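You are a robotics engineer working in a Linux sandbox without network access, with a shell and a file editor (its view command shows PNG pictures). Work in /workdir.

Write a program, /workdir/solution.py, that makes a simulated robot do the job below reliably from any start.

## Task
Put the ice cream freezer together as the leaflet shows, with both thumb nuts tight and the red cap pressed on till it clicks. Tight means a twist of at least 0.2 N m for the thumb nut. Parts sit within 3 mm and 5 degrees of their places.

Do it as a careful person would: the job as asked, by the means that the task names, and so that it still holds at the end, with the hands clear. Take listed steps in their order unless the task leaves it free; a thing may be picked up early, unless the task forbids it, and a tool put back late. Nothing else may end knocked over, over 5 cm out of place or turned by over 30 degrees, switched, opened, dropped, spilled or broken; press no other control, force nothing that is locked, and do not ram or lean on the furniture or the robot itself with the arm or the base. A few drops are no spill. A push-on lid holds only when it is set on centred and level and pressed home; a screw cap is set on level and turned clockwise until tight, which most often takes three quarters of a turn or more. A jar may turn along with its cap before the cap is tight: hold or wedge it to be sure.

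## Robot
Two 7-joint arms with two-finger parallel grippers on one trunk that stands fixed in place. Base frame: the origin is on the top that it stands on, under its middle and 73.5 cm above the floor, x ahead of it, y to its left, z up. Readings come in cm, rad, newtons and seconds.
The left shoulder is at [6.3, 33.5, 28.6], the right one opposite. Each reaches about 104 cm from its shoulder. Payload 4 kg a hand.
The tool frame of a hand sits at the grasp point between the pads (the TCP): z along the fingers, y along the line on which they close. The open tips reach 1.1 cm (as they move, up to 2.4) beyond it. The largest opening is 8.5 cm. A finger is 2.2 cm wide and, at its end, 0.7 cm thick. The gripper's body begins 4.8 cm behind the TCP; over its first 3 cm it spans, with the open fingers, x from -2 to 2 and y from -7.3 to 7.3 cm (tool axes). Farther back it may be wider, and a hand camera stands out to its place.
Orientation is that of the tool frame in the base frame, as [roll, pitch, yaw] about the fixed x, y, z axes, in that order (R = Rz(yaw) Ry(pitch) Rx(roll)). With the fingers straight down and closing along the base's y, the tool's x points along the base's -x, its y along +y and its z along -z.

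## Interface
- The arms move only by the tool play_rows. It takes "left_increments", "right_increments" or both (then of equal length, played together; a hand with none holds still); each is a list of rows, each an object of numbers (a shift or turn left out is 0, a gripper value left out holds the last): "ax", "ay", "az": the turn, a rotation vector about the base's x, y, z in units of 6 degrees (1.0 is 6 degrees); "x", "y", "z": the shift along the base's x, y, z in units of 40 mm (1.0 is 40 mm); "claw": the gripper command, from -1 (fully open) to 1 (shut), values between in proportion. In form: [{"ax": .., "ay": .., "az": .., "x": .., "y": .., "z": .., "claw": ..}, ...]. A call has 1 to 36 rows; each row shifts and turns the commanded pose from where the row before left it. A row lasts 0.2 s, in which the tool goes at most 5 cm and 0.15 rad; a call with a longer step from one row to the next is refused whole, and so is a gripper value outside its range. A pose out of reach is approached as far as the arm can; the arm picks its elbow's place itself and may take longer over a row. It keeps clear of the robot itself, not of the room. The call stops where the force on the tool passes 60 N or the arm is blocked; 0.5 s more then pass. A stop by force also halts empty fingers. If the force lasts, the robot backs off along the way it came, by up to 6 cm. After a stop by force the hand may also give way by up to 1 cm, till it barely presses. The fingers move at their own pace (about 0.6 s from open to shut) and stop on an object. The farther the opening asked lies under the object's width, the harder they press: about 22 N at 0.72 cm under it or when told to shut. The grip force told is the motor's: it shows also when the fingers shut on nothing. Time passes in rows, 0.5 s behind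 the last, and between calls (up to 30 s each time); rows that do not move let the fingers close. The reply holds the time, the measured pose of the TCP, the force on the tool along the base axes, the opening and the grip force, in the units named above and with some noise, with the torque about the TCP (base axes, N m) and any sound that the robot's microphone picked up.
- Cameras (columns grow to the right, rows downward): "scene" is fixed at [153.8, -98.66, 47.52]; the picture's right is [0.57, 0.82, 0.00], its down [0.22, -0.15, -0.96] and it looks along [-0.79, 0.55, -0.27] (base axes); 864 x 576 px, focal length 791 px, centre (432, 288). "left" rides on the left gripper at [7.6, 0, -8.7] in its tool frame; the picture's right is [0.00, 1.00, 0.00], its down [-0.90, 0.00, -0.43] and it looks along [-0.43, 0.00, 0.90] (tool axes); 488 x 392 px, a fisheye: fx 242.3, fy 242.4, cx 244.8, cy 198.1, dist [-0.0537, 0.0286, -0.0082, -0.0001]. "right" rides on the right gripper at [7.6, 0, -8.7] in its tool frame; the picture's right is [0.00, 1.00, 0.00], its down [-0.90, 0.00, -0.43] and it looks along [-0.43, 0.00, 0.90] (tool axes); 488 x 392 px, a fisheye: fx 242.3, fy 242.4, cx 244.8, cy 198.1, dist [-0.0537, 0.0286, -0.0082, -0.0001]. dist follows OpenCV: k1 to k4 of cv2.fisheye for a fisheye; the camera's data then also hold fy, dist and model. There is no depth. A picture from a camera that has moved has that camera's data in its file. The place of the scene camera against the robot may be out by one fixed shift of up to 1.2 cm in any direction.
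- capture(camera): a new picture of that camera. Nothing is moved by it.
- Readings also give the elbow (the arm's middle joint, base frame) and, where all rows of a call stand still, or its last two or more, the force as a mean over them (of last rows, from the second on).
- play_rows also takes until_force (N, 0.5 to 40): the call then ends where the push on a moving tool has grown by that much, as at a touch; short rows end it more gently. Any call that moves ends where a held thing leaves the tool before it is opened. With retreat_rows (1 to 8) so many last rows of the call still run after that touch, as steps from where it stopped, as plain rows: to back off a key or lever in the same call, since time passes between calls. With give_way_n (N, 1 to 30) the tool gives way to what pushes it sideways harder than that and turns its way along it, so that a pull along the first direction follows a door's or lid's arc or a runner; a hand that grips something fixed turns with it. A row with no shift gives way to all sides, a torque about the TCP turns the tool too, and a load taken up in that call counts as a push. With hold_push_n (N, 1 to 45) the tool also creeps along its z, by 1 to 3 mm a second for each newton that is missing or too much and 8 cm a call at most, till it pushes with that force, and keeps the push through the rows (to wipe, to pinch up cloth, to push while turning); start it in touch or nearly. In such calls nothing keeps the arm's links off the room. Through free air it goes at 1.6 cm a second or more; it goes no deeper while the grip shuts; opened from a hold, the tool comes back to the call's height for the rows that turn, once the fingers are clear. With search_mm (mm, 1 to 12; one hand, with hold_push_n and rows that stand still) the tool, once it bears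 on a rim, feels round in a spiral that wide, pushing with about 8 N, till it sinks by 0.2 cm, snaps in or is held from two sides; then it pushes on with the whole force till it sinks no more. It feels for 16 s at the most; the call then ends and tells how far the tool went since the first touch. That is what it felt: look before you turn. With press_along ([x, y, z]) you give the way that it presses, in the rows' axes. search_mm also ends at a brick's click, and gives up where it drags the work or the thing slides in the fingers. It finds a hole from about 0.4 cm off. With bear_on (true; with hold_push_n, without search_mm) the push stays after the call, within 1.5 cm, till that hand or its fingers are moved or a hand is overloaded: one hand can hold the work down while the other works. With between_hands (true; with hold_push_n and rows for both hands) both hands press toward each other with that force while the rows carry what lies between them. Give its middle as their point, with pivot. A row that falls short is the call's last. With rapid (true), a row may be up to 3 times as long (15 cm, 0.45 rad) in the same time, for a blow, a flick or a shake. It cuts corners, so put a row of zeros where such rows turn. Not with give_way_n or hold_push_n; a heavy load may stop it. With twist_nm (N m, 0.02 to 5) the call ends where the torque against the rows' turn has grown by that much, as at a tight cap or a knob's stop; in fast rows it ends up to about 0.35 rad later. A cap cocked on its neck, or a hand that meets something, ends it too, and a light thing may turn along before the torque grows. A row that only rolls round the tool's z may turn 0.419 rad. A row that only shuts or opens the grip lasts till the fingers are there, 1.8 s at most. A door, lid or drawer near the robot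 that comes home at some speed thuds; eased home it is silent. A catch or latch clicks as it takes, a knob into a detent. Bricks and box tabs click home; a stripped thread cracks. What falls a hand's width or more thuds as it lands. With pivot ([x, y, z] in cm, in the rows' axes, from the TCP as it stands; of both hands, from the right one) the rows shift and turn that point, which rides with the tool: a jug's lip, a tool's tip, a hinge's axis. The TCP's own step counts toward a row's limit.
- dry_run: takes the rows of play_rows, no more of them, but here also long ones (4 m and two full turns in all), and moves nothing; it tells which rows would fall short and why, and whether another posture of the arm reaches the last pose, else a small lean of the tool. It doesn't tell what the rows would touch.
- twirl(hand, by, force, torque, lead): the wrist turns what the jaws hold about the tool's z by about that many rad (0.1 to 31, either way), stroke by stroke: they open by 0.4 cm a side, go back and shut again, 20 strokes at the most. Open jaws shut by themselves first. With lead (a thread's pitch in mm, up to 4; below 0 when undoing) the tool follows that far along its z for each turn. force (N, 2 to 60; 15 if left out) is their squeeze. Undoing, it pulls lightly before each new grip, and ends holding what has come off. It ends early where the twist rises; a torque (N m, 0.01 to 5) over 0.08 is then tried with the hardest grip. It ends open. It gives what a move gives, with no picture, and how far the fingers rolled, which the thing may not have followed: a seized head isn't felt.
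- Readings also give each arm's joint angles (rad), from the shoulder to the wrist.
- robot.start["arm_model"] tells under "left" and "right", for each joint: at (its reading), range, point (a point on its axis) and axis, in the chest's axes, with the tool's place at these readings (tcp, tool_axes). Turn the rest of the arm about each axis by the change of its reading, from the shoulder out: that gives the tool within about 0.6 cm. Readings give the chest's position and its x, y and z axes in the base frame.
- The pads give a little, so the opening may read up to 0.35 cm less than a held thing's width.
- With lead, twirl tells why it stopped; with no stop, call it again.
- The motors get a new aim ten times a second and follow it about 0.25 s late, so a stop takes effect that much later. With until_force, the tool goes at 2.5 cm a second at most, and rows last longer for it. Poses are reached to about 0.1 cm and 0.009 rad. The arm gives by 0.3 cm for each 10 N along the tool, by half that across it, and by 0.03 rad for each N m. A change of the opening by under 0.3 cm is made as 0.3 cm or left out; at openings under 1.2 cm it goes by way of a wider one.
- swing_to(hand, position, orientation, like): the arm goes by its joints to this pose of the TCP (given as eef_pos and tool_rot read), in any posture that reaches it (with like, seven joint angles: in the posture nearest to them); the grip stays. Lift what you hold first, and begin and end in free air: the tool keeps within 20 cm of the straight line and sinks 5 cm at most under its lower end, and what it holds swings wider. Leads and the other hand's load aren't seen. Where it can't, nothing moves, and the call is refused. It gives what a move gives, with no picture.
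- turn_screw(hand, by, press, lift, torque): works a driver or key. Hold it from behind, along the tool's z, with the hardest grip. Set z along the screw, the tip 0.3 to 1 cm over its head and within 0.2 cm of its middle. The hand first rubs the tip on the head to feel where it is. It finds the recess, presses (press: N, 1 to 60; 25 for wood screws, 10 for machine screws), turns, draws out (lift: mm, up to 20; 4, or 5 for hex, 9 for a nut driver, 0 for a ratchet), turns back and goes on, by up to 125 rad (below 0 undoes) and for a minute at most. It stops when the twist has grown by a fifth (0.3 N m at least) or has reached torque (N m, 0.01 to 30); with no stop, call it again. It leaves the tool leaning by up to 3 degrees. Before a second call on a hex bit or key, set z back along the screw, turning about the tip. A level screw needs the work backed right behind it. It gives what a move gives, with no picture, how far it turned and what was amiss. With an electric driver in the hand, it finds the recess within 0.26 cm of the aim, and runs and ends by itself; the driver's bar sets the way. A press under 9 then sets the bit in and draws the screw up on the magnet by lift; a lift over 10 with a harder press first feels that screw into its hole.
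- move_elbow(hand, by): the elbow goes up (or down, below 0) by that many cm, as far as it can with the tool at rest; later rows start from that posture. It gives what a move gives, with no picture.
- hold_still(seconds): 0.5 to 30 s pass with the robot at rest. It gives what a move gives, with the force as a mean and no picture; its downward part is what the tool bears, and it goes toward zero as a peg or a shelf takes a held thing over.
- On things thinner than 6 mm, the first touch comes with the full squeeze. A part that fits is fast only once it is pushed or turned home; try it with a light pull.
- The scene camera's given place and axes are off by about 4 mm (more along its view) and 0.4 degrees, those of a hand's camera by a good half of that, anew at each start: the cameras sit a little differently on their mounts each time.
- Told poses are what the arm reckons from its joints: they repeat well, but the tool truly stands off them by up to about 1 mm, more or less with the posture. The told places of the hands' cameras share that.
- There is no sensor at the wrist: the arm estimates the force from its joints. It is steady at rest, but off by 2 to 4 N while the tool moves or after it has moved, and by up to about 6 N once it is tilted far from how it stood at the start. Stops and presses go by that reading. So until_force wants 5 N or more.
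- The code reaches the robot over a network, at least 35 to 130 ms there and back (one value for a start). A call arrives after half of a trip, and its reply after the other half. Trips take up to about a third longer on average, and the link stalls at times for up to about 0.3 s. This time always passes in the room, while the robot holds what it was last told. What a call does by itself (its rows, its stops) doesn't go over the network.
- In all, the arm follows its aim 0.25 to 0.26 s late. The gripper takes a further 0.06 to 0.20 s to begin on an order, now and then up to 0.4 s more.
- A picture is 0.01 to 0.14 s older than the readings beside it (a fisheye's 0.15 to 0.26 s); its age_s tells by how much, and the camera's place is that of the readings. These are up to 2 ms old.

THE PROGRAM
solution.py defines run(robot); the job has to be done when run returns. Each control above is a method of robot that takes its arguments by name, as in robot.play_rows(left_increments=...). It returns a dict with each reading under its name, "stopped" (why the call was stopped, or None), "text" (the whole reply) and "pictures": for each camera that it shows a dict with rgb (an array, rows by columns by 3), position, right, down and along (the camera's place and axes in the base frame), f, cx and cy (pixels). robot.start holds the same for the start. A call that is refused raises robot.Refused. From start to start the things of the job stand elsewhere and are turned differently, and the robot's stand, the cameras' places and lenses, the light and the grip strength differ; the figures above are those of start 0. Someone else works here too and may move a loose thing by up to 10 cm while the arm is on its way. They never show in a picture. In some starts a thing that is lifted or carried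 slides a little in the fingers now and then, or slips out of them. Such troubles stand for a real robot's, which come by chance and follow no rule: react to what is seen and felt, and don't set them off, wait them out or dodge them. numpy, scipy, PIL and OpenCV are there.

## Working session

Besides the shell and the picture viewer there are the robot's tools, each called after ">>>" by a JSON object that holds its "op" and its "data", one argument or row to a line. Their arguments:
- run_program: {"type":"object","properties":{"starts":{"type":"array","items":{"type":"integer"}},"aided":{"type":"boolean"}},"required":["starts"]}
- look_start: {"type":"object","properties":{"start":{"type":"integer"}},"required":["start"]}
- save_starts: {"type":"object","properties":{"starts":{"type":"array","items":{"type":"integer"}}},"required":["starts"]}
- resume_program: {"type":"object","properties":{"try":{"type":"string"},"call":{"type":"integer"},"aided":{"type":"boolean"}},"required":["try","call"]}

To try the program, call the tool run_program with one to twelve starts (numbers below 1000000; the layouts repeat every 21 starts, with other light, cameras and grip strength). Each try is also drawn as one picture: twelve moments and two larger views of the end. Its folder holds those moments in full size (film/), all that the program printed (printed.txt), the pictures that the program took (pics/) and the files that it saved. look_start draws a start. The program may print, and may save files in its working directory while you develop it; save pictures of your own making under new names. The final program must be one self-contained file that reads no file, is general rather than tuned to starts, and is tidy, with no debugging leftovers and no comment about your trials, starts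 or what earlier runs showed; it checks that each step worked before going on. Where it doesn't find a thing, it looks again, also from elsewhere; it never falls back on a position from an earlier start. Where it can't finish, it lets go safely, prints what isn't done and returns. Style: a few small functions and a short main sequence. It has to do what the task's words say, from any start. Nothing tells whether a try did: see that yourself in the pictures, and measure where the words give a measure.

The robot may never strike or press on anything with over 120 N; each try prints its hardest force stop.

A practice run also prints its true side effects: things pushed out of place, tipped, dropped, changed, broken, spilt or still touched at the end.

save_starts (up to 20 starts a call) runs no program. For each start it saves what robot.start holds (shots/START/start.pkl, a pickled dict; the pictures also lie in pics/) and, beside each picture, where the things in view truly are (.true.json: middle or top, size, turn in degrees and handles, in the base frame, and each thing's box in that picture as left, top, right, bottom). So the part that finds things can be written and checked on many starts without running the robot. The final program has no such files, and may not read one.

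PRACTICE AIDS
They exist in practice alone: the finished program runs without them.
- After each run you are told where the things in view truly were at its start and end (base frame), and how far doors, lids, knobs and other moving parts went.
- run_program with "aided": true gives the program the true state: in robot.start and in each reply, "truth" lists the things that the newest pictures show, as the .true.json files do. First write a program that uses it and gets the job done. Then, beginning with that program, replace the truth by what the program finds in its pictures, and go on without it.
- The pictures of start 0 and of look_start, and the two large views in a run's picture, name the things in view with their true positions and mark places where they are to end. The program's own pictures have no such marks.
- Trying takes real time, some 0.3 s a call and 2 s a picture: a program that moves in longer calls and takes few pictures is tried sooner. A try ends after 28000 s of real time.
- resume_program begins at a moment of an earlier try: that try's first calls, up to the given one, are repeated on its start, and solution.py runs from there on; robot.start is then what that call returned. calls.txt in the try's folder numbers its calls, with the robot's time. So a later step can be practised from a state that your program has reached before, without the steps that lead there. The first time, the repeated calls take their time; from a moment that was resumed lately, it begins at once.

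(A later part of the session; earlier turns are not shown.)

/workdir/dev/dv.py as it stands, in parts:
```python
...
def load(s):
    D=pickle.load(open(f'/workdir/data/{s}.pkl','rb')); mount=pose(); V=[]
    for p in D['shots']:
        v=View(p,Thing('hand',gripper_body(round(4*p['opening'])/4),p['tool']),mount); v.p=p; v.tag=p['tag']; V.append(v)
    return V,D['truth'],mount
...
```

```bash
cd /workdir && cat src/e_cell.py src/f_scout.py
```

```text
# ---------------------------------------------------------------- moving among the things

GUARD_N = 12.0


class Obstacles:
    """The table and the things on it, as they stand at one moment."""

    def __init__(self, board, things):
        cloud = np.concatenate([apply(thing.pose, thing.shape.cloud) for thing in (board, *things) if thing.pose is not None])
        self.cloud = cloud[np.unique((cloud / 0.4).round().astype(int) @ [1 << 20, 1 << 10, 1], return_index=True)[1]]
        self.to_board = None if board.pose is None else inverse(board.pose)

    def gap(self, body, T):
        """How far a body at a pose keeps from all of it, up to 5 cm."""
        corners, near = apply(T, body.corners), apply(inverse(T), self.cloud)
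        near = near[((near > body.corners.min(0) - 5) & (near < body.corners.max(0) + 5)).all(1)]
        gaps = [corners[:, 2], body.distance(near), LEAFLET_SIDE.distance(corners)]
        if self.to_board is not None:
            gaps.append(BOARD.distance(apply(self.to_board, corners)))
        return np.concatenate(gaps).min(initial=5)


class Mover:
    """Moves the arm so that the hand and what it holds keep clear of all that is known."""

    def __init__(self, arm, board, things):
        self.arm, self.board, self.things = arm, board, things
        self.fixed = [Thing("mast", MAST, pose()), Thing("pedestal", PEDESTAL, pose(arm.shoulder * [1, 1, 0]))]
        self.held, self.in_hand = None, None

    def standing(self, *others):
        """The things with a known place, but for the held one and those given."""
        return [thing for thing in self.things if thing.pose is not None and thing not in (self.held, *others)]

    def obstacles(self, *ignored):
        return Obstacles(self.board, self.standing(*ignored) + self.fixed)

    def hand(self, opening=None):
        return hand_body(round(4 * (self.arm.opening if opening is None else opening)) / 4)

    def load(self):
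        """The hand and what it holds, each with its pose in the tool frame."""
        return [(self.hand(), pose())] + ([(self.held.shape, self.in_hand)] if self.held else [])

    def headroom(self, tools):
        """How far the hand and its load stay above the tallest thing."""
        tallest = max([20] + [apply(thing.pose, thing.shape.corners)[:, 2].max() for thing in self.standing()])
        return np.min([apply(tools @ mount, body.corners)[..., 2].min(-1) for body, mount in self.load()], 0) - tallest

    def is_free(self, path, obstacles):
        """Whether the hand and its load keep 2.5 cm clear along a path, or as much as at its ends."""
        for body, mount in self.load():
            least = min(2.5, *(obstacles.gap(body, tool @ mount) for tool in path[[0, -1]])) - 0.2
            if any(obstacles.gap(body, tool @ mount) < least for tool in path[1:-1]):
                return False
        return True

    def is_straight(self, start, goal, obstacles):
        """Whether the arm can go straight from one pose to another."""
        path = line(start, goal, 4 + int(np.linalg.norm((goal - start)[:3, 3]) / 2))
        smooth = np.abs(np.diff(self.arm.posture(path), axis=0)).max() < 0.7
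        return smooth and np.isfinite(self.arm.strain(path[1:-1])).all() and self.is_free(path, obstacles)

    def way_up(self, tool, headroom, obstacles):
        """A pose above everything that lies straight from the given one, or None."""
        rise, inward = headroom - self.headroom(tool), unit((self.arm.shoulder - tool[:3, 3]) * [1, 1, 0])
        if rise < 0.2:
            return tool
        for aside in (0, 7, -7, 14, -14, 21, 28):
            high = pose(rise * Z + aside * inward) @ tool
            if np.isfinite(self.arm.strain(high)) and self.is_straight(tool, high, obstacles):
                return high
        return None

    def has_way(self, tool, obstacles):
        return self.way_up(tool, 3, obstacles) is not None

    def swings(self, begin, end, obstacles):
        """Postures that lead from one to another above everything, with the arm folded if need be."""
        folds = [[np.array([ends[0], -0.3, 0, 1.6, 0, 1.84, spin]) for ends in (begin, end)]
                 for spin in ((begin[6] + end[6]) / 2, 0, 1.5, -1.5, 2.7, -2.7)]
        for stops in ([begin, *detour, end] for detour in [[], *folds]):
            path = self.arm.tool_at(np.concatenate([np.linspace(a, b, 20) for a, b in zip(stops, stops[1:])]))
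            if self.headroom(path).min() > 2 and self.is_free(path, obstacles):
                return stops[1:]
        return None

    def route(self, goal):
        """The legs of a way to a pose, straight if it is near, else up, over and down; or None."""
        start, joints, obstacles = self.arm.tool, self.arm.read("joint angles"), self.obstacles()
        if np.abs(self.arm.posture(goal) - joints).max() < 1 and self.is_straight(start, goal, obstacles):
            return [goal]
        for headroom in (3, 8):
            first, second = (self.way_up(tool, headroom, obstacles) for tool in (start, goal))
            if first is not None and second is not None:
                begin = joints + self.arm.posture(first) - self.arm.posture(start)
                if stops := self.swings(begin, self.arm.posture(second), obstacles):
                    return [first, *stops, goal]
        return None

    def check(self, stopped):
        if self.held and self.arm.opening < 0.15 or "left the tool" in stopped:
            if self.held:
                self.held.pose = pose((self.arm.tool @ self.in_hand)[:3, 3] * (X + Y) + BOARD_TOP * Z)
            self.held = None
            raise Trouble("it slipped out of the fingers")
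        if stopped:
            raise Trouble(f"the arm was stopped: {stopped}")

    def glide(self, goal):
        """A straight move; down among the things it is slow and ends at any touch."""
        way = (goal - self.arm.tool)[:3, 3]
        careful = way[2] < -0.3 * np.linalg.norm(way) and self.headroom(goal) < 2
        self.check(self.arm.move(goal, stride=2.0, **({"until_force": GUARD_N} if careful else {})))

    def follow(self, legs):
        if legs is None:
            raise Trouble("there is no free way for the arm")
        for leg in legs:
            if leg.ndim == 1:
                self.check(self.arm.swing(leg))
            else:
                self.glide(leg)

    def travel(self, goal):
        self.follow(self.route(goal))

    def viewpoints(self, target, distance, eyes, spin):
        """Tool poses that aim the camera at a point, the best first."""
        leans = [0 * Z] + [lean * turn(a * Z)[:3, 0] for lean in (0.35, 0.7) for a in around(6)]
        axes = np.array([turn(lean) @ turn(yaw * Z) @ DOWN for lean in leans for yaw in around(8)])[:, None, None, :3, :3]
        gazes = unit(list(product((0, -0.2, -0.45), (-0.4, 0, 0.4), [1])))[:, None]
        ranges = distance * np.array([1, 1.3, 1.7])
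        sights = (axes @ gazes[..., None])[..., 0]
        tools = pose(target - ranges[:, None] * sights - axes @ CAMERA, axes)
        joints = self.arm.posture(tools)
        cost = (self.arm.strain(tools) + tilt_of(tools @ DOWN) + 3 * ranges / distance + np.abs(gazes[..., 1])
                + 8 * np.maximum(sights[..., 2] + 0.75, 0) + 0.7 * np.abs(joints - self.arm.read("joint angles")).max(-1))
        for eye in eyes:
            cost = cost + 4 * np.exp(8 * (sights @ unit(target - eye) - 1))
        if spin is not None:
            cost = cost + 3 * np.abs(joints[..., 6] - spin)
        return tools.reshape(-1, 4, 4)[np.argsort(cost, axis=None)[:np.isfinite(cost).sum()]]

    def face(self, target, distance, eyes, subject=None, spin=None):
        """Go where the camera sees a point, and not from the places it was seen from before."""
        tools, obstacles = self.viewpoints(target, distance, eyes, spin), self.obstacles()
        if subject is None:
            tools = tools[self.headroom(tools) > 3]
        others = self.standing(subject) + self.fixed if subject else []
        usable = (tool for tool in tools if obstacles.gap(self.hand(), tool) > 3.5
                  and not any(other.hides(target[None], apply(tool, CAMERA[None])).any() for other in others))
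        self.follow(next(filter(None, map(self.route, islice(usable, 20))), None))


# ---------------------------------------------------------------- looking about

class Scout:
    """Takes pictures with the hand's camera and keeps the poses of all things up to date."""

    def __init__(self, mover, tub):
        self.mover, self.arm, self.board, self.tub, self.mount = mover, mover.arm, mover.board, tub, pose()
        self.camera_to_tool = inverse(camera_pose(self.arm.robot.start["pictures"][self.arm.side])) @ self.arm.tool
        self.eyes = []

    def snap(self):
        self.mover.check(self.arm.call("hold_still", seconds=0.5))
        picture = self.arm.robot.capture(camera=self.arm.side)["pictures"][self.arm.side]
        tool, held = camera_pose(picture) @ self.camera_to_tool, self.mover.held
        riders = [Thing("hand", gripper_body(round(4 * self.arm.opening) / 4), tool)]
        return View(picture, riders + ([Thing(held.name, held.shape, tool @ self.mover.in_hand)] if held else []), self.mount)

    def views_of(self, point, distance, spins, subject=None):
        """One view of a point for each angle of the wrist (None for any), each from another side."""
        views = []
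        for spin in spins:
            self.mover.face(np.array(point, float), distance, self.eyes[-len(spins):], subject, spin)
            views.append(self.snap())
            self.eyes.append(views[-1].eye)
        return views

    def close_ups(self, thing):
        return self.views_of(thing.centre, 17 + thing.shape.radius, [None] * 3, thing)

    def overview(self, y=-22):
        return [view for x in (85, 58, 31, 4) for view in self.views_of((x, y, 0), 38, [None] * 2)]

    def others(self, thing):
        return self.mover.standing(thing) + self.mover.fixed

    def search(self, thing, views, near=None, decoys=(), patience=5):
        """Look for a thing in some views, near a point or all over the table; returns the quality and the pose."""
        low, high = TABLE if near is None else np.clip([near - 13, near + 13], *TABLE)
        top = min(2 + 1.1 * thing.shape.radius, 14) * Z
        search = Search(thing.shape, low, high + top, views, [*self.others(thing), *decoys], self.board)
        return search.best(thing is not self.tub, patience)

    def survey(self):
        """Find the board, the tub and, roughly, all parts; the tub also shows how the camera sits on the hand."""
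        for y in (-22, -30, -14):
            self.tub.pose, views = None, self.overview(y)
            self.board.pose, _ = find_board(views, self.others(None))
            _, self.tub.pose = self.search(self.tub, views)
            views += self.views_of(self.tub.centre, 30, (-2.3, -0.8, 0.8, 2.3))
            self.tub.pose, fit = refine(TUB, self.tub.pose, views, self.others(self.tub), doubt_of(X + Y, 0.1 * Z),
                                        (10, 8, 6, 4, 3, 2, 2, 1.5, 1.5), calibrate=True)
            if fit > GOOD_FIT:
                self.board.pose, _ = find_board(views, self.others(None))
                for part in sorted(self.mover.things[1:], key=lambda part: -part.shape.area):
                    _, part.pose = self.search(part, views)
                return
            self.mount[:] = pose()
        raise Trouble("the tub was not found")

    def locate(self, thing):
        """Measure a thing from close by. Where it is not found, look over the whole table again."""
        decoys = []
        for y in (-22, -30, -14, None):
            for _ in range(3):
                aim = thing.centre
                quality, found = self.search(thing, self.close_ups(thing), aim, patience=60)
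                if quality > FAIR_FIT / 2:
                    self.update(thing, found)
                if quality > FAIR_FIT and np.linalg.norm(thing.centre - aim) < 3:
                    return
                if quality < FAIR_FIT / 2:
                    break
            if y is not None:
                self.update(thing, self.search(thing, self.overview(y), decoys=decoys)[1])
                decoys.append(copy(thing))
        raise Trouble(f"the {thing.name} was not found")

    def update(self, thing, found):
        """Note a thing's new pose; all that is mounted goes with the tub."""
        if thing is self.tub:
            found = found @ turn(np.pi * (found[:3, 0] @ thing.pose[:3, 0] < 0) * Z)
            for part in self.mover.standing(thing):
                if part.mounted:
                    part.pose = found @ inverse(thing.pose) @ part.pose
        thing.pose = found

    def track(self, thing, views, doubt, shape=None, least=FAIR_FIT):
        """Measure a thing that is about where it was, by its whole shape or a piece; returns whether it is there."""
        found, fit = refit(shape or thing.shape, thing.pose, views, self.others(thing), doubt)
        if fit > least:
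            self.update(thing, found)
        return fit > least

    def track_tub(self, views):
        if not self.track(self.tub, views, doubt_of(0.3 * (X + Y), 0.03 * Z)):
            raise Trouble("the tub is not where it was")

    def gauge_load(self, views):
        """Measure how the held part lies in the fingers. It is taken to have slid or swung only if that fits clearly better."""
        mover, own = self.mover, [view.from_hand() for view in views]
        pads = inverse(mover.in_hand) @ pose((tip_reach(self.arm.opening) - 0.7) * Z)
        firm = refine(mover.held.shape, mover.in_hand, own, [], doubt_of((0.2, 0.2, 0.01), (0.004, 0.004, 0.03), pads))
        slid = refit(mover.held.shape, mover.in_hand, own, [], doubt_of((0.3, 0.1, 0.3), (0.02, 0.2, 0.05), pads))
        found, fit = slid if slid[1] > firm[1] + 0.06 else firm
        if fit > FAIR_FIT / 2:
            mover.in_hand = found
        for view in views:
            view.riders[1:] = [Thing(mover.held.name, mover.held.shape, view.riders[0].pose @ mover.in_hand)]
```

```bash
cd /workdir && cat src/g_hand.py src/h_job.py; cat dev/tracer.py dev/dv.py tools/build.py tools/dev.sh tools/sum.py
```

```text
# ---------------------------------------------------------------- picking up and setting down

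SPARE_OPENING, STANDOFF, TOUCH_N = 1.6, 7.0, 6.0


def lean_of(tools):
    return tilt_of(tools @ DOWN)


def backed(tools, by=STANDOFF):
    return tools @ pose(-by * Z)


def cheapest(costs):
    """The indices of the finite costs, the lowest first."""
    order = np.argsort(costs, axis=None)[:np.isfinite(costs).sum()]
    return zip(*np.unravel_index(order, costs.shape))


class Handler:
    """Picks parts up and sets them down."""

    def __init__(self, mover, scout):
        self.mover, self.scout, self.arm, self.tub = mover, scout, mover.arm, scout.tub

    def strain(self, tools, rise):
        """How awkward it is to work at tool poses, and to leave them backward or upward."""
        return np.max([self.arm.strain(each) for each in (tools, backed(tools), pose(rise * Z) @ tools)], 0)

    def has_room(self, tool, width, obstacles, margin=0.2):
        """Whether the hand, opened for a width, can come to a pose from behind."""
        return all(obstacles.gap(self.mover.hand(width + SPARE_OPENING), backed(tool, by)) > margin for by in (0, 1, 2.5, 4.5, 7))

    def hover_height(self, part):
        """How far over its seat a part is clear of the studs and the shaft."""
        return (18.9 if part.shape in (CAN, DASHER) else 21.3) - part.height

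    def seat_costs(self, part, grasps):
        """For each grasp and each of the part's seats, how awkward it is to put it there."""
        return self.strain(part.seats(self.tub) @ grasps[:, None], self.hover_height(part))

    def choose_seat(self, part, grasp, width, obstacles):
        """Which of its seats a part is best put into with a grasp, or None."""
        seats, costs = part.seats(self.tub), self.seat_costs(part, grasp[None])[0]
        tools = seats @ grasp
        costs += 0.2 * np.abs(self.arm.posture(tools) - self.arm.read("joint angles")).max(1)
        free = (k for margin in (0.8, 0.1) for k, in cheapest(costs) if self.has_room(tools[k], width, obstacles, margin))
        return next(free, None)

    def choose_grasp(self, part, shunned):
        """The best grasp of a part, a way to it, and whether it will do for mounting, not just for a better place."""
        tools, leans = part.pose @ part.grasps, lean_of(part.grasps)
        around_it, without_it = self.mover.obstacles(), self.mover.obstacles(part)
        costs = part.costs + self.strain(tools, 4) + lean_of(tools) ** 2 + np.where(lean_of(tools) < 1.3, 0, np.inf)
        for tool in shunned:
            costs += 3 * np.exp(-np.linalg.norm((tools - tool)[:, :3], axis=(1, 2)) ** 2)
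        direct = (leans < 0.27) & (part.costs < 2.9)
        mounting = np.full(len(tools), np.inf)
        mounting[direct] = self.seat_costs(part, part.grasps[direct]).min(1) + 6 * leans[direct]
        for mounts, k in cheapest(costs + np.array([6 + 2 * leans + 6 * np.maximum(leans - 0.8, 0), mounting])):
            if self.has_room(tools[k], part.widths[k], around_it) and self.mover.has_way(backed(tools[k]), around_it):
                if not mounts or self.choose_seat(part, part.grasps[k], part.widths[k], without_it) is not None:
                    return k, bool(mounts)
        raise Trouble("there is no way to grip it")

    def pick(self, part, k):
        """Take a part up with one of its grasps, after a last look at it."""
        self.arm.grip(part.widths[k] + SPARE_OPENING)
        self.mover.travel(backed(part.pose @ part.grasps[k]))
        before, upright = part.centre, pose(axes=part.pose[:3, :3].T)
        seen = self.scout.track(part, [self.scout.snap()], doubt_of(0.2 * (X + Y), 0.002, upright), least=0.3)
        if not seen or np.linalg.norm(part.centre - before) > 0.6:
            raise Trouble("it is no longer where it was")
        goal = part.pose @ part.grasps[k]
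        self.mover.check(self.arm.move(backed(goal, 0.8), stride=0.5, until_force=8))
        self.lower(goal)
        self.arm.grip(0)
        if not -0.45 < self.arm.opening - part.widths[k] < 0.35 or self.arm.opening < 0.15:
            raise Trouble("the fingers did not close on it as they should")
        self.mover.held, self.mover.in_hand, part.mounted = part, inverse(self.arm.tool) @ part.pose, False
        self.mover.check(self.arm.shift(3 * Z, stride=0.6))
        self.scout.gauge_load([self.scout.snap()])

    def lower(self, goal):
        """Go slowly toward a pose; returns whether something was touched on the way."""
        stopped = self.arm.move(goal, stride=0.12, until_force=TOUCH_N)
        touched = "as much as was asked" in stopped
        self.mover.check("" if touched else stopped)
        return touched

    def release(self):
        """Open the fingers and draw them back."""
        part, self.mover.held = self.mover.held, None
        if part:
            part.pose = self.arm.tool @ self.mover.in_hand
        self.arm.grip(self.arm.opening + SPARE_OPENING)
        self.arm.move(backed(self.arm.tool), stride=1.0)

    def resting_places(self):
        """Tool poses that put the held part on a free spot of the board, the most upright and handy first."""
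        mover, shape = self.mover, self.mover.held.shape
        spots = apply(mover.board.pose, np.array(list(product(range(-32, 33, 3), range(-12, 13, 3), [BOARD_TOP]))))
        handy = self.arm.strain(pose(spots + 5 * Z) @ DOWN) + self.arm.strain(pose(spots + 22 * Z) @ DOWN)
        taken = np.concatenate([apply(thing.pose, thing.shape.cloud[::5]) for thing in self.scout.others(None)])
        room = np.linalg.norm(spots[:, None, :2] - taken[:, :2], axis=2).min(1)
        inside = (BOARD.corners.max(0) - np.abs(apply(inverse(mover.board.pose), spots)))[:, :2].min(1)
        handy += 0.5 * np.maximum(min(shape.radius, 5) + 9 - room, 0) + 0.5 * np.maximum(min(shape.radius, 5) + 5 - inside, 0)
        spots, handy = spots[np.argsort(handy)[:30]], np.sort(handy)[:30]
        upright = (level(self.arm.tool @ mover.in_hand) @ inverse(mover.in_hand))[:3, :3]
        tips = turn(np.outer(np.linspace(0, 1, 7), step_of(level(pose(axes=upright) @ DOWN) @ inverse(pose(axes=upright) @ DOWN))[3:]))
        tools = turn(around(12)[:, None, None] * Z) @ tips @ pose(axes=upright)
        parts = tools @ mover.in_hand
        lowest = apply(parts, shape.corners)[..., 2].min(-1)
        drop = np.maximum(lowest + 0.25 - apply(tools, mover.hand().corners)[..., 2].min(-1), 0)
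        offsets = -apply(parts, shape.middle[None])[..., 0, :] * (X + Y) + (drop - lowest)[..., None] * Z
        tools = pose(spots[:, None, None] + offsets) @ tools
        costs = handy[:, None, None] + self.strain(tools, 5) + lean_of(tools) ** 2 + 8 * tilt_of(parts) + 3 * drop
        return (tools[index] for index in cheapest(costs))

    def set_down(self):
        """Stand the held part on the board."""
        mover, obstacles = self.mover, self.mover.obstacles()
        for tool in islice(self.resting_places(), 400):
            feet = apply(tool @ mover.in_hand, mover.held.shape.corners)
            if (ground_height(mover.board, feet).all() and obstacles.gap(mover.held.shape, pose(3 * Z) @ tool @ mover.in_hand) > 2.5
                    and self.has_room(tool, self.arm.opening, obstacles, 0.05) and (legs := mover.route(pose(4 * Z) @ tool))):
                mover.follow(legs)
                self.lower(pose(-0.1 * Z) @ tool)
                return self.release()
        raise Trouble("there is no place to set it down")


# ---------------------------------------------------------------- the job

ATTEMPTS, PECKS = 8, 30
RUN_DOWN_NM, TIGHT_NM, THREAD_MM, NUT_TRAVEL = 0.07, 0.27, 1.25, 0.7


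class Fitter:
    """Mounts the parts on the tub."""

    def __init__(self, robot):
        self.arm, self.spare_arm = Arm(robot, "right"), Arm(robot, "left")
        self.tub, self.parts = freezer()
        self.mover = Mover(self.arm, Thing("board", BOARD), [self.tub, *self.parts])
        self.scout = Scout(self.mover, self.tub)
        self.handler = Handler(self.mover, self.scout)

    def park_spare_arm(self):
        arm = self.spare_arm
        arm.shift((46 - arm.tool[2, 3]) * Z)
        arm.move(pose((40, 24, 46), arm.tool[:3, :3]))

    def tool_for(self, part, seat, height, offset=0 * Z):
        """The tool pose that holds a part over one of its seats."""
        return pose(height * Z + offset) @ part.seats(self.tub)[seat] @ inverse(self.mover.in_hand)

    def sight(self, part, seat):
        """From both sides of its seat, measure the held part and what it goes onto."""
        hover, views = self.tool_for(part, seat, self.handler.hover_height(part)), []
        self.mover.travel(hover)
        for side in BOTH:
            aside = hover @ pose(side * (2.5 + part.shape.corners[:, 1].max()) * Y)
            if np.isfinite(self.arm.strain(aside)) and self.mover.is_straight(self.arm.tool, aside, self.mover.obstacles()):
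                self.mover.glide(aside)
            views.append(self.scout.snap())
        self.scout.gauge_load(views)
        self.scout.track_tub(views)
        piece = part.base.shape.near(part.point, 2.5 if part.point[2] > 15 else 20)
        self.scout.track(part.base, views, doubt_of(0.1 * (X + Y), 0), piece)
        self.mover.glide(self.tool_for(part, seat, self.handler.hover_height(part)))

    def insert(self, part, seat):
        """Lower the held part into its seat; where it catches, lift it a little and try it just beside."""
        height, caught_at, centre, tries = self.handler.hover_height(part), np.inf, 0 * Z, 0
        for _ in range(3 * PECKS):
            spiral = 0.055 * np.sqrt(tries) * np.array([1.3 * np.cos(2.4 * tries), 0.9 * np.sin(2.4 * tries), 0])
            offset = centre + self.arm.tool[:3, :3] @ spiral * (X + Y)
            self.arm.settle(self.tool_for(part, seat, height, offset))
            self.handler.lower(self.tool_for(part, seat, -0.5, offset))
            reached = (self.arm.tool @ self.mover.in_hand)[2, 3] - part.seats(self.tub)[seat, 2, 3]
            if reached < 0.3:
                return
            centre, tries, caught_at = (offset, 1, reached) if reached < caught_at - 0.4 else (centre, tries + 1, caught_at)
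            if tries > PECKS:
                break
            height = reached + 0.5
            self.mover.check(self.arm.shift(0.5 * Z))
            self.scout.gauge_load([self.scout.snap()])
        raise Trouble("it would not go into its place")

    def is_seated(self, part, rise=0.0):
        """Look whether a part sits in its place."""
        views = self.scout.views_of(part.pose[:3, 3] * (X + Y) + 22.5 * Z, 17, [None] * 2, part)
        self.scout.track_tub(views)
        part.mounted = self.scout.track(part, views, doubt_of(0.2, (0.02, 0.02, 0.05)), least=0.3)
        errors = step_of(inverse(part.seats(self.tub)) @ part.pose) - np.append(rise * Z, 0 * Z)
        error = errors[np.abs(errors[:, 5]).argmin()]
        askew = np.linalg.norm(error[3:5]) > 0.12 or len(errors) == 2 and abs(error[5]) > 0.08
        return part.mounted and np.linalg.norm(error[:3]) < 0.3 and not askew

    def put_on(self, part, shunned):
        """One try to mount a part; one that lies badly is only brought to a better place. Returns whether it is on."""
        if not part.mounted:
            self.scout.locate(part)
        grasp, mounts = self.handler.choose_grasp(part, shunned)
        shunned.append(part.pose @ part.grasps[grasp])
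        self.handler.pick(part, grasp)
        seat = self.handler.choose_seat(part, inverse(self.mover.in_hand), self.arm.opening, self.mover.obstacles())
        if not mounts or seat is None:
            self.handler.set_down()
            return False
        self.sight(part, seat)
        self.insert(part, seat)
        self.handler.release()
        part.mounted = True
        return self.is_seated(part)

    def recover(self):
        """After a mishap: get clear and put down what is still held."""
        if self.mover.held:
            self.mover.check(self.arm.shift(max(1 - self.mover.headroom(self.arm.tool), 0) * Z, stride=0.5))
            self.handler.set_down()
        else:
            self.handler.release()

    def mount(self, part):
        shunned = []
        for _ in range(ATTEMPTS):
            try:
                if self.put_on(part, shunned):
                    return
            except Trouble as trouble:
                print(f"{part.name}: {trouble}")
                self.recover()
        raise Trouble(f"the {part.name} could not be put on")

    def reach_over(self, part, opening, height):
        """Bring the fingers, pointing down, over a mounted part and their tips to a height over its foot."""
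        self.arm.grip(opening)
        x, y, _ = part.seats(self.tub)[0, :3, 3]
        tools = pose((x, y, part.pose[2, 3] + height + tip_reach(opening))) @ turn(around(24)[:, None] * Z) @ DOWN
        obstacles, costs = self.mover.obstacles(part), self.arm.strain(backed(tools)) + np.abs(self.arm.posture(tools)[:, 6])
        tool = next((tools[k] for k, in cheapest(costs) if obstacles.gap(self.mover.hand(), tools[k]) > 0.2), None)
        if tool is None:
            raise Trouble(f"the {part.name} cannot be reached")
        self.mover.travel(backed(tool, 4))
        self.arm.settle(backed(tool, 4))
        self.handler.lower(tool)
        self.arm.settle(pose((tool[0, 3], tool[1, 3], self.arm.tool[2, 3]), tool[:3, :3]))

    def twirl(self, by, torque):
        """Turn the nut between the fingers clockwise; returns whether the twist rose to the torque."""
        return "rose to the torque" in self.arm.call("twirl", hand="right", by=by, torque=torque, lead=THREAD_MM)

    def tighten(self, nut):
        """Run a nut down its stud, twist it till the wrist feels the torque, and see that it is down."""
        for _ in range(5):
            self.reach_over(nut, 4.0, 0.45)
            tight = (self.twirl(31, RUN_DOWN_NM) or self.twirl(12, RUN_DOWN_NM)) and any(self.twirl(0.4, TIGHT_NM) for _ in range(2))
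            self.handler.release()
            if self.is_seated(nut, -NUT_TRAVEL) and tight:
                return
        raise Trouble(f"the {nut.name} could not be tightened")

    def press_home(self, cap):
        """Press the cap with the shut finger tips till it clicks."""
        for force in (15, 22, 30):
            if not any("snap" in sound for sound in self.arm.sounds):
                self.reach_over(cap, 0, 2.2)
                self.arm.shift(-2 * Z, stride=0.08, until_force=force)
                self.arm.shift(5 * Z)


def run(robot):
    fitter = Fitter(robot)
    fitter.park_spare_arm()
    fitter.scout.survey()
    for part in fitter.parts:
        fitter.mount(part)
        if part.shape is NUT:
            fitter.tighten(part)
    fitter.press_home(part)
"""Wraps core with logging (log.txt) and picture keeping (trace.pkl)."""
import core,time,pickle,traceback,functools,os
from core import *
np.set_printoptions(precision=2,suppress=True,linewidth=200)
NAMES={'tub':'pine','can':'cream can','dasher':'dasher','lid':'can lid','bridge':'top bridge','crank':'freezer crank','red cap':'crank cap'}
S=dict(truth=[],t0=time.time(),arm=None,n=0,depth=0,pics=[],fits=[],last=None)
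def log(*a):
    t=S['arm'].reply['time_s'] if S['arm'] else 0
    print(f"[{t:6.1f} {time.time()-S['t0']:4.0f} #{S['n']}]",' '*S['depth'],*a,file=open('log.txt','a'))
def versus(thing,T=None):
    T=thing.pose if T is None else T
    if T is None: return 'none'
    c=T[:3]@np.append(thing.shape.middle,1); key=NAMES.get(thing.name,'thumb')
    ts=[t for t in S['truth'] if t['name'].startswith(key) and 'centre' in t]
    s=f"{thing.name} {c} tilt {np.degrees(tilt_of(T)):.1f} yaw {np.degrees(yaw_of(T)):.1f}"
    if ts:
        t=min(ts,key=lambda t:np.linalg.norm(c-t['centre'])); s+=f" | err {c-t['centre']} true tilt {t['tilt']} yaw {t['yaw']}"
    return s
def wrap(cls,name,after=None,enter=False):
    f=getattr(cls,name)
    @functools.wraps(f)
    def g(self,*a,**k):
        if enter: log('>',name,*[x.name for x in a if isinstance(x,Thing)]); S['depth']+=1
        try: r=f(self,*a,**k)
        except Trouble as e:
            if enter: log('! ',name,e)
            raise
        finally:
            if enter: S['depth']-=1
        if after:
            s=after(self,r,*a,**k)
            if s: log(name,s)
        return r
    setattr(cls,name,g)
class Robot:
    def __init__(s,r): s._r=r; s.start=r.start; s.Refused=r.Refused
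    def __getattr__(s,n):
        f=getattr(s._r,n)
        def g(**k):
            r=f(**k); S['n']+=1
            if n=='capture': S['truth']=r.get('truth',[]); S['last']=r['pictures'][k['camera']]
            else:
                extra=[l for l in r['text'].splitlines() if l.startswith(('heard','fingers rolled','strokes'))]
                st=r['stopped'] or ''
                if extra or st and 'as much as was asked' not in st: log('   ~',n,extra,st[:110])
            return r
        return g
def on_snap(self,v):
    m=self.mover; S['pics'].append(dict(pic={k:x for k,x in S['last'].items() if k!='rgb'},jpg=cv2.imencode('.png',S['last']['rgb'])[1],tool=v.riders[0].pose,opening=self.arm.opening,mount=self.mount.copy(),truth=S['truth'],
        held=m.held and m.held.name,in_hand=m.in_hand,n=S['n'],things={t.name:t.pose for t in m.things+[m.board]})); v.index=len(S['pics'])-1
_refine=core.refine
def refine2(*a,**k):
    r=_refine(*a,**k); S['fits'].append(r[1]); return r
core.refine=refine2
def shares():
    f=S['fits'][:]; S['fits'].clear(); return f"fit {max(f):.2f}/{len(f)}" if f else ''
def install():
    wrap(Scout,'snap',on_snap)
    wrap(Scout,'survey',lambda s,r: f"mount {step_of(s.mount)*[1,1,1,57,57,57]}\n"+'\n'.join('      '+versus(t) for t in s.mover.things),True)
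    wrap(Scout,'search',lambda s,r,t,views,*a,**k: f"q {r[0]:.2f} {shares()} p{views[0].index}-{views[-1].index} "+versus(t,r[1]))
    wrap(Scout,'locate',None,True)
    wrap(Scout,'track',lambda s,r,t,views,*a,**k: f"{r} {shares()} p{views[-1].index} "+versus(t))
    def load(s,r,views):
        f=S['fits'][:]; S['fits'].clear(); h=s.mover.in_hand
        return f"firm {f[0]:.2f} slid {max(f[1:]):.2f} p{views[-1].index} in hand {h[:3,3]} z {np.degrees(h[:2,2])} "+versus(s.mover.held,views[-1].riders[0].pose@h)
    wrap(Scout,'gauge_load',load)
    wrap(Handler,'choose_grasp',lambda s,r,p,*a: f"{r} cost {p.costs[r[0]]:.1f} lean {np.degrees(lean_of(p.grasps[r[0]])):.0f} tool tilt {np.degrees(lean_of(p.pose@p.grasps[r[0]])):.0f} q {s.arm.posture(p.pose@p.grasps[r[0]]).round(1)}")
    wrap(Handler,'pick',lambda s,r,*a: f"opening {s.arm.opening}",True); wrap(Handler,'set_down',None,True)
    def low(s,r,goal):
        x=f"touched {r} short {(s.arm.tool-goal)[:3,3]} F {s.arm.read('contact_force')}"
        return x+(f" part at {(s.arm.tool@s.mover.in_hand)[:3,3]}" if s.mover.held else '')
    wrap(Handler,'lower',low)
    for n in ('sight','insert','mount','recover','tighten','press_home'): wrap(Fitter,n,None,True)
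    wrap(Fitter,'is_seated',lambda s,r,p,*a: f"{r} off seat {p.pose[:3,3]-p.seats(s.tub)[0,:3,3]} off tub {p.pose[:2,3]-s.tub.pose[:2,3]}")
    init=Fitter.__init__
    def init2(self,robot): init(self,robot); S['arm']=self.arm; S['fitter']=self
    Fitter.__init__=init2
def run(robot,main=None):
    install()
    try: (main or core.run)(Robot(robot))
    except Exception: print(traceback.format_exc()[-700:]); log(traceback.format_exc())
    pickle.dump(S['pics'],open('trace.pkl','wb')); log('end')
from core import *
from collect import from_truth
import pickle,glob,time
np.set_printoptions(precision=2,suppress=True,linewidth=170)
def load(s):
    D=pickle.load(open(f'/workdir/data/{s}.pkl','rb')); mount=pose(); V=[]
    for p in D['shots']:
        v=View(p,Thing('hand',gripper_body(round(4*p['opening'])/4),p['tool']),mount); v.p=p; v.tag=p['tag']; V.append(v)
    return V,D['truth'],mount
def draw(v,pairs,centre,half,out=300,others=()):
    c=v.project(np.asarray(centre,float)[None])[0]; sc=out/(2*half)
    M=np.array([[sc,0,out/2-sc*c[0]],[0,sc,out/2-sc*c[1]]])
    im=cv2.warpAffine(v.p['rgb'],M,(out,out),flags=cv2.INTER_CUBIC)
    for sh,T in pairs:
        i,w=outline(sh,T,v,others)
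        for (x,y),s in zip(v.project(sh.edge[i],T)*sc+M[:,2],w):
            if abs(x)<5000 and abs(y)<5000: cv2.circle(im,(int(round(x)),int(round(y))),1 if sc>7 else 0,(255,0,255) if s==1 else (0,255,255),-1)
    return im
def fitpic(v,sh,T,out=240,others=(),text=''):
    c=apply(T,sh.middle[None])[0]; im=draw(v,[(sh,T)],c,1.25*sh.radius*242/np.linalg.norm(c-v.eye)+3,out,others)
    cv2.putText(im,text,(3,12),0,0.4,(255,255,0),1); return im
def sheet(ims,cols,path='/workdir/tmp/a.png'):
    ims=list(ims)
    while len(ims)%cols: ims.append(np.zeros_like(ims[0]))
    cv2.imwrite(path,np.vstack([np.hstack(ims[i:i+cols]) for i in range(0,len(ims),cols)])[...,::-1])
STARTS=sorted(int(f.split('/')[-1][:-4]) for f in glob.glob('/workdir/data/*.pkl'))
NAMES={'tub':'pine','can':'cream can','dasher':'dasher','lid':'can lid','bridge':'top bridge','crank':'freezer crank','red cap':'crank cap','board':'blue'}
SHAPE={'tub':TUB,'can':CAN,'dasher':DASHER,'lid':LID,'bridge':BRIDGE,'crank':CRANK,'red cap':CAP,'board':BOARD,'first thumb nut':NUT,'second thumb nut':NUT}
_T={}
def trace(run):
    if run not in _T: _T[run]=pickle.load(open(f'/workdir/runs/{run}/trace.pkl','rb'))
    return _T[run]
def tview(run,i,mount=None):
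    e=trace(run)[i]; p=dict(e['pic'],rgb=cv2.imdecode(e['jpg'],1)); riders=[Thing('hand',gripper_body(round(4*e['opening'])/4),e['tool'])]
    if e['held']: riders.append(Thing(e['held'],SHAPE[e['held']],e['tool']@e['in_hand']))
    v=View(p,riders,trace(run)[-1]['mount'] if mount is None else mount); v.p=p; v.e=e; return v
def true_of(e,name,near):
    ts=[t for t in e['truth'] if t['name'].startswith(NAMES.get(name,'thumb'))]
    return min(ts,key=lambda t:np.linalg.norm(np.subtract(near,t['centre']))) if ts else None
import glob,sys
src=''.join(open(f).read() for f in sorted(glob.glob('/workdir/src/[a-z]_*.py')))
open('/workdir/dev/core.py','w').write(src.rstrip('\n')+'\n')
if len(sys.argv)>1: open('/workdir/solution.py','w').write(src.rstrip('\n')+'\n')
print(src.count('\n'),'lines')
cd /workdir; python tools/build.py; echo "from tracer import run" | cat <(echo "import sys; sys.path.insert(0,'/workdir/dev')") - > solution.py
import sys,re,glob
"""sum.py RUN [from_call [to_call]] : condensed log"""
for d in sorted(glob.glob(f'/workdir/runs/{sys.argv[1]}')):
    lo=int(sys.argv[2]) if len(sys.argv)>2 else 0; hi=int(sys.argv[3]) if len(sys.argv)>3 else 1e9
    print('==',d.split('/')[-1]); pecks=None
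    for l in open(d+'/log.txt'):
        m=re.match(r'\[ *([\d.]+) +(\d+) #(\d+)\] +(.*)',l)
        if not m or not lo<=int(m[3])<=hi: continue
        t,n,x=float(m[1]),m[3],m[4]
        if pecks is not None and not x.startswith(('lower','gauge_load','~')): print('      pecks:',' '.join(pecks)); pecks=None
        if x.startswith('> insert'): pecks=[]; continue
        if pecks is not None:
            if x.startswith('lower'): pecks.append(re.search(r'part at \[(.*)\]',x)[1].split()[2][:4] if 'part at' in x else '-')
            if x.startswith('~'): pecks.append(x[:70])
            continue
        x=re.sub(r' +',' ',x).replace('[ ','[').replace(' ]',']').replace('np.int64','')
        if x.startswith('> mount') or x.startswith(('!','~','> tighten','> set_down','> recover','choose_grasp','is_seated','end')): print(f'{t:.0f}s #{n}',x[:150])
        elif x.startswith('search') and 'locate' and float(x.split()[2])<0.5 and t>60: print(f'   #{n}',x[:170])
        elif x.startswith('track False'): print(f'   #{n}',x[:170])
```

```bash
cd /workdir && ls runs | tail -30; ls data; ls dev tools; python - <<'E'
import json
d=json.load(open('shots/0/pics/000_scene.true.json')) if __import__('os').path.exists('shots/0/pics/000_scene.true.json') else None
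for t in (d if isinstance(d,list) else d.get('things',d)): print(t)
E
cat dev/dimfit.py
```

```text
017_start30
018_start30
019_start30
020_start30
021_start30
022_start30
023_start30
024_start30
025_start30
026_start1
027_start1
028_start0
028_start2
028_start3
029_start1
029_start10
029_start14
029_start17
029_start18
029_start19
029_start20
029_start4
029_start5
029_start6
029_start7
029_start8
030_start1
030_start13
030_start7
030_start9
0.pkl
1.pkl
18.pkl
19.pkl
2.pkl
20.pkl
3.pkl
4.pkl
6.pkl
7.pkl
8.pkl
dev:
__pycache__
collect.py
core.py
dimfit.py
dims.py
dv.py
lib0.py
tracer.py
vis.py

tools:
ba.py
build.py
dev.sh
fit1.py
hand.py
mont.py
par.sh
shots.py
show1.py
sum.py
t1.py
t2.py
t3.py
t4.py
t5.py
table.py
v1.py
{'name': 'pine freezer tub', 'centre': [51.0, -17.0, 10.0], 'size': [22.8, 16.9, 17.6], 'yaw': 0.0, 'tilt': 0, 'foot_top_z': [1.2, 18.8], 'box': [439, 233, 539, 357]}
{'name': 'cream can', 'centre': [31.0, -12.5, 7.3], 'size': [8.4, 8.4, 12.2], 'yaw': 179.0, 'tilt': 0, 'foot_top_z': [1.2, 13.4], 'box': [421, 245, 450, 316]}
{'name': 'dasher', 'centre': [19.3, -13.5, 10.3], 'size': [7.4, 7.3, 18.2], 'yaw': 28.0, 'tilt': 0, 'foot_top_z': [1.2, 19.4], 'box': [390, 210, 421, 301]}
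{'name': 'can lid', 'centre': [19.0, -30.6, 2.4], 'size': [9.3, 9.3, 2.3], 'yaw': -67.0, 'tilt': 0, 'foot_top_z': [1.2, 3.5], 'box': [309, 297, 357, 317]}
{'name': 'top bridge', 'centre': [75.2, -21.8, 2.3], 'size': [22.6, 3.2, 2.2], 'yaw': -21.0, 'tilt': 0, 'foot_top_z': [1.2, 3.4], 'box': [526, 360, 605, 427]}
{'name': 'freezer crank', 'centre': [89.8, -37.0, 1.6], 'size': [8.4, 2.5, 5.7], 'yaw': 66.0, 'tilt': 95, 'foot_top_z': [-0.3, 3.5], 'box': [513, 436, 592, 475]}
{'name': 'thumb nut', 'centre': [37.9, -37.4, 2.0], 'size': [2.6, 2.6, 1.5], 'yaw': -167.0, 'tilt': 0, 'foot_top_z': [1.2, 2.7], 'box': [339, 332, 356, 344]}
{'name': 'thumb nut', 'centre': [79.1, -37.0, 2.0], 'size': [2.6, 2.6, 1.5], 'yaw': -47.0, 'tilt': 0, 'foot_top_z': [1.2, 2.7], 'box': [487, 414, 509, 431]}
{'name': 'crank cap', 'centre': [33.2, -28.8, 2.1], 'size': [2.0, 2.0, 1.8], 'yaw': -40.0, 'tilt': 0, 'foot_top_z': [1.2, 3.0], 'box': [371, 317, 382, 329]}
{'name': 'leaflet', 'centre': [64.3, 14.0, 13.3], 'size': [42.0, 19.3, 26.5], 'yaw': -12.0, 'tilt': 0, 'foot_top_z': [0.0, 26.5], 'box': [560, 176, 795, 385]}
{'name': 'blue pastry board', 'centre': [51.0, -21.0, 0.6], 'size': [72.0, 33.0, 1.2], 'yaw': 0.0, 'tilt': 0, 'foot_top_z': [0.0, 1.2], 'box': [293, 289, 703, 460]}
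from dims import *
import copy
def fitall(items,mounts,D,free,Ws=(5,3,2,2,1.5,1.5),fitmount=True,vshift=0.03,mask=None):
    """items: dict(name,T,views,dof) ; views have .mount key ; free: {name:[dims]}"""
    V=list({id(v):v for it in items for v in it['views']}.values()); vi={id(v):k for k,v in enumerate(V)}
    mk=list(mounts); dk=[(n,k) for n in free for k in free[n]]
    o_m=6*len(items); o_d=o_m+6*len(mk); o_v=o_d+len(dk); N=o_v+6*len(V)
    sh=np.zeros((len(V),6))
    for W in Ws:
        M={n:Model(build(n,D[n])) for n in {it['name'] for it in items}}
        dM={}
        for n,k in dk:
            d=dict(D[n]); d[k]+=1e-3; dM[n,k]=(Model(build(n,d),counts=M[n].counts).P-M[n].P)/1e-3
        H=np.zeros((N,N)); g=np.zeros(N); rep=[]
        for v in V: v.T=v.told@delta(mounts[v.mount])@delta(sh[vi[id(v)]])
        for a,it in enumerate(items):
            m=M[it['name']];T=it['T']; rr=[]
            for v in it['views']:
                i,sil=m.visible(apply(inv(T),v.T[:3,3])); P=apply(T,m.P[i])
                uv,n,w=measure(v,P,m.t[i]@T[:3,:3].T,W)
                w=w*np.where(sil,1,0.3)
                if mask: w=w*mask(v,P)
                C=apply(inv(v.T),P); p0=v.pix(C); r=((uv-p0)*n).sum(1)
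                G=np.stack([((v.pix(C+1e-4*e)-p0)*n).sum(1)/1e-4 for e in np.eye(3)],1)
                w=w/(1+(r/(W/4))**2)**2
                Gl=G@v.T[:3,:3].T@T[:3,:3]
                J=np.zeros((len(i),N)); J[:,6*a:6*a+3]=Gl; J[:,6*a+3:6*a+6]=np.cross(m.P[i],Gl)
                Jc=-np.hstack([G,np.cross(C,G)])
                k=o_m+6*mk.index(v.mount); J[:,k:k+6]=Jc
                k=o_v+6*vi[id(v)]; J[:,k:k+6]=Jc
                for k,key in enumerate(dk):
                    if key[0]==it['name']: J[:,o_d+k]=(dM[key][i]*Gl).sum(1)
                w=w*0.3/0.3**2
                H+=J.T@(J*w[:,None]); g+=J.T@(w*r); rr.append(np.median(abs(r[w>0])) if (w>0).any() else 9)
            rep.append((it['name'],np.round(rr,2)))
        pr=np.zeros(N)
        for a,it in enumerate(items): pr[6*a:6*a+6]=np.where(it['dof'],1,1e9)
        pr[o_m:o_d]=np.tile([1/.2**2]*3+[1/.005**2]*3,len(mk))*(1 if fitmount else 1e9); pr[o_d:o_v]=1/.2**2; pr[o_v:]=np.tile([1/vshift**2]*3+[1/(vshift/30)**2]*3,len(V))
        g[o_v:]-=pr[o_v:]*sh.ravel()
        if fitmount: g[o_m:o_d]-=pr[o_m:o_d]*np.concatenate([mounts[k] for k in mk])
        x=np.linalg.solve(H+np.diag(pr),g); sd=np.sqrt(np.diag(np.linalg.inv(H+np.diag(pr))))
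        for a,it in enumerate(items): it['T']=it['T']@delta(x[6*a:6*a+6])
        for k,key in enumerate(mk): mounts[key]=mounts[key]+x[o_m+6*k:o_m+6*k+6]
        for k,(n,key) in enumerate(dk): D[n][key]+=x[o_d+k]
        sh+=x[o_v:].reshape(-1,6)
    for v in V: v.T=v.told@delta(mounts[v.mount])@delta(sh[vi[id(v)]])
    for it,r in zip(items,rep): print(r[0],it['T'][:3,3],np.degrees(vr(it['T'][:3,:3])),r[1])
    for k in mk: print('mount',k,mounts[k][:3],np.degrees(mounts[k][3:]))
    for n in free: print(n,' '.join(f'{key}={D[n][key]:.3f}({sd[o_d+k]:.3f})' for k,(nn,key) in enumerate(dk) if nn==n))
    print('shift rms',np.sqrt((sh**2).mean(0))*[1,1,1,57,57,57])
    return {n:Model(build(n,D[n])) for n in D}
```

```bash
cd /workdir && python tools/sum.py '030_*7' | head -70; ls -la runs/030*
```

```text
== 030_start7
91s #50 > mount can
145s #61 choose_grasp ((432), True) cost 0.0 lean 0 tool tilt 0 q [0.4 0.3 0. 2.1 -0. 0.7 1.1]
      pecks: 2.62
233s #100 is_seated True off seat [-0.01 -0.12 0.12] off tub [-0.01 -0.08]
233s #100 > mount dasher
250s #111 choose_grasp ((1440), True) cost 0.0 lean 0 tool tilt 0 q [1. 0. 0. 2.4 -0. 0.7 -0.3]
      pecks: 14.8 14.8 14.8 14.8 14.9 14.3 3.19
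372s #193 is_seated True off seat [-0.1 -0.19 -0.19] off tub [-0.18 -0.33]
372s #193 > mount lid
408s #206 choose_grasp ((430), True) cost 1.2 lean 15 tool tilt 15 q [-0. 0.5 -0. 2.4 0.1 0.5 0.]
      pecks: 17.6 17.6 17.7 17.7 17.7 14.4 14.4 14.6 14.5 14.7 14.8 14.7 14.7 14.7 14.8 14.8 14.8 14.8 14.7 14.8 14.8 14.6 14.7 14.8 14.8 14.8 14.7 14.8 14.7 14.8 14.8 14.7 14.7 14.8 14.0
744s #513 is_seated False off seat [0.23 0.17 0.12] off tub [-0.04 -0.22]
744s #513 choose_grasp ((144), True) cost 0.0 lean 0 tool tilt 1 q [0.3 0.5 0. 1.7 0. 1. -0.]
      pecks: 17.7 17.7 17.7 17.7 17.7 17.7 17.7 17.7 17.7 17.7 17.7 14.8 14.8 14.8 14.8 14.8 14.7 14.8 14.8 14.8 14.8 14.4 14.8 14.8 14.7 14.8 14.8 14.9 14.8 14.0
1026s #776 is_seated True off seat [0.11 -0.01 0.14] off tub [-0.12 -0.2]
1026s #776 > mount bridge
1050s #787 choose_grasp ((3), True) cost 0.0 lean 15 tool tilt 15 q [0.2 1.3 0. 0.5 0.2 1.2 -0.7]
      pecks: 18.4 18.4 18.4 18.4 18.7 18.4 18.6 18.4 16.3
1179s #885 is_seated True off seat [-0.06 -0.12 -0.] off tub [-0.04 -0.07]
1179s #885 > mount first thumb nut
1213s #898 choose_grasp ((1080), True) cost 0.0 lean 0 tool tilt 1 q [0.3 1.2 0. 0.7 0. 1.2 0.]
      pecks: 19.0 19.0 19.0 19.0 19.0 19.0 19.0 19.0 18.3
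1327s #995 is_seated True off seat [0.01 -0.03 0.08] off tub [-0.34 9.92]
1327s #995 > tighten first thumb nut
1346s #1007 ~ twirl ['fingers rolled: 16.232', 'strokes: 6'] 
1410s #1008 ~ twirl ['fingers rolled: 12.008', 'strokes: 5'] 
1482s #1018 is_seated True off seat [-0.12 -0.02 -0.47] off tub [-0.47 9.92]
1505s #1032 ~ twirl ['fingers rolled: 9.285', 'strokes: 5'] the twist at the wrist rose to the torque asked for
1549s #1033 ~ twirl ['fingers rolled: 0.401', 'strokes: 1'] 
1555s #1034 ~ twirl ['fingers rolled: 0.017', 'strokes: 2'] the twist at the wrist rose to the torque asked for
1581s #1044 is_seated True off seat [0.05 -0.01 -0.63] off tub [-0.23 9.93]
1581s #1044 > mount second thumb nut
1615s #1057 choose_grasp ((1080), True) cost 0.0 lean 0 tool tilt 2 q [-0.1 0.6 -0. 2. 0. 0.5 -0.]
      pecks: 19.1 19.1 19.1 19.1 19.1 18.4 18.5 18.5 18.6 18.7 18.6 18.6 18.5 18.3
1787s #1196 is_seated True off seat [-0.09 0.07 0.05] off tub [0.22 -9.78]
1787s #1196 > tighten second thumb nut
1808s #1208 ~ twirl ['fingers rolled: 16.232', 'strokes: 6'] 
1873s #1209 ~ twirl ['fingers rolled: 12.008', 'strokes: 5'] 
1949s #1221 is_seated False off seat [-0.08 0.05 -0.51] off tub [0.04 -9.81]
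1973s #1235 ~ twirl ['fingers rolled: 9.285', 'strokes: 5'] the twist at the wrist rose to the torque asked for
2018s #1236 ~ twirl ['fingers rolled: 0.401', 'strokes: 1'] 
2024s #1237 ~ twirl ['fingers rolled: 0.017', 'strokes: 2'] the twist at the wrist rose to the torque asked for
2048s #1247 is_seated True off seat [-0.05 0.04 -0.59] off tub [-0.01 -9.82]
2048s #1247 > mount crank
2069s #1258 choose_grasp ((76), True) cost 1.2 lean 15 tool tilt 15 q [-0.2 1.3 -0. 0.4 -0.3 1.4 1.4]
      pecks: 19.8 19.1 18.7
2151s #1308 is_seated True off seat [0.1 0.07 -0.15] off tub [0.01 0.12]
2151s #1308 > mount red cap
2190s #1321 choose_grasp ((1008), True) cost 0.0 lean 0 tool tilt 1 q [0.2 0.5 0. 2.4 0.1 0.2 0.1]
   #1342 track False fit 0.39/21 p195 dasher [49.67 -19.77 11.93] tilt 1.6 yaw -89.7 | err [-0.03 0.03 -0.17] true tilt 1 yaw -87.0
      pecks: 20.2
2251s #1356 is_seated True off seat [0. -0.01 -0.06] off tub [-0.09 0.04]
2269s #1368 ~ play_rows ['heard: snap'] stopped in row 15 (right hand): the force on the tool changed by as much as was asked; the commanded pose now 
2274s #1369 end
runs/030_start1:
total 12296
drwxr-xr-x  4 agent agent     4096 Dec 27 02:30 .
drwxr-xr-x 46 agent agent     4096 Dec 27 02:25 ..
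-rw-r--r--  1 agent agent     4079 Jan  1  1970 calls.txt
drwxr-xr-x  2 agent agent     4096 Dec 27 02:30 film
-rw-r--r--  1 agent agent  1622971 Jan  1  1970 film.png
-rw-r--r--  1 agent agent     5772 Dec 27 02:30 log.txt
drwxr-xr-x  2 agent agent     4096 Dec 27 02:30 pics
-rw-r--r--  1 agent agent      997 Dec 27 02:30 printed.txt
-rw-r--r--  1 agent agent       69 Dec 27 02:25 solution.py
-rw-r--r--  1 agent agent 10926150 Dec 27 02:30 trace.pkl

runs/030_start13:
total 71176
drwxr-xr-x  4 agent agent     4096 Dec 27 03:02 .
drwxr-xr-x 46 agent agent     4096 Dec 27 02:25 ..
-rw-r--r--  1 agent agent    39479 Jan  1  1970 calls.txt
drwxr-xr-x  2 agent agent     4096 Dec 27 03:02 film
-rw-r--r--  1 agent agent  1594046 Jan  1  1970 film.png
-rw-r--r--  1 agent agent    66969 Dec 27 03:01 log.txt
drwxr-xr-x  2 agent agent    20480 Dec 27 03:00 pics
-rw-r--r--  1 agent agent     1025 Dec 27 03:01 printed.txt
-rw-r--r--  1 agent agent       69 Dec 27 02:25 solution.py
-rw-r--r--  1 agent agent 71130464 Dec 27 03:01 trace.pkl

runs/030_start7:
total 60148
drwxr-xr-x  4 agent agent     4096 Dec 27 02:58 .
drwxr-xr-x 46 agent agent     4096 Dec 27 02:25 ..
-rw-r--r--  1 agent agent    30661 Jan  1  1970 calls.txt
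drwxr-xr-x  2 agent agent     4096 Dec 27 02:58 film
-rw-r--r--  1 agent agent  1633821 Jan  1  1970 film.png
-rw-r--r--  1 agent agent    53712 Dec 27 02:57 log.txt
drwxr-xr-x  2 agent agent    20480 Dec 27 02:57 pics
-rw-r--r--  1 agent agent        0 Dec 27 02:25 printed.txt
-rw-r--r--  1 agent agent       69 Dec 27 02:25 solution.py
-rw-r--r--  1 agent agent 59824740 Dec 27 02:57 trace.pkl

runs/030_start9:
total 16820
drwxr-xr-x  4 agent agent     4096 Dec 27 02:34 .
drwxr-xr-x 46 agent agent     4096 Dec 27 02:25 ..
-rw-r--r--  1 agent agent     6398 Jan  1  1970 calls.txt
drwxr-xr-x  2 agent agent     4096 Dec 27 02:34 film
-rw-r--r--  1 agent agent  1673804 Jan  1  1970 film.png
-rw-r--r--  1 agent agent    15801 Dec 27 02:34 log.txt
drwxr-xr-x  2 agent agent     4096 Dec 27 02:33 pics
-rw-r--r--  1 agent agent      806 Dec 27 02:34 printed.txt
-rw-r--r--  1 agent agent       69 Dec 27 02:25 solution.py
-rw-r--r--  1 agent agent 15497932 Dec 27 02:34 trace.pkl
```

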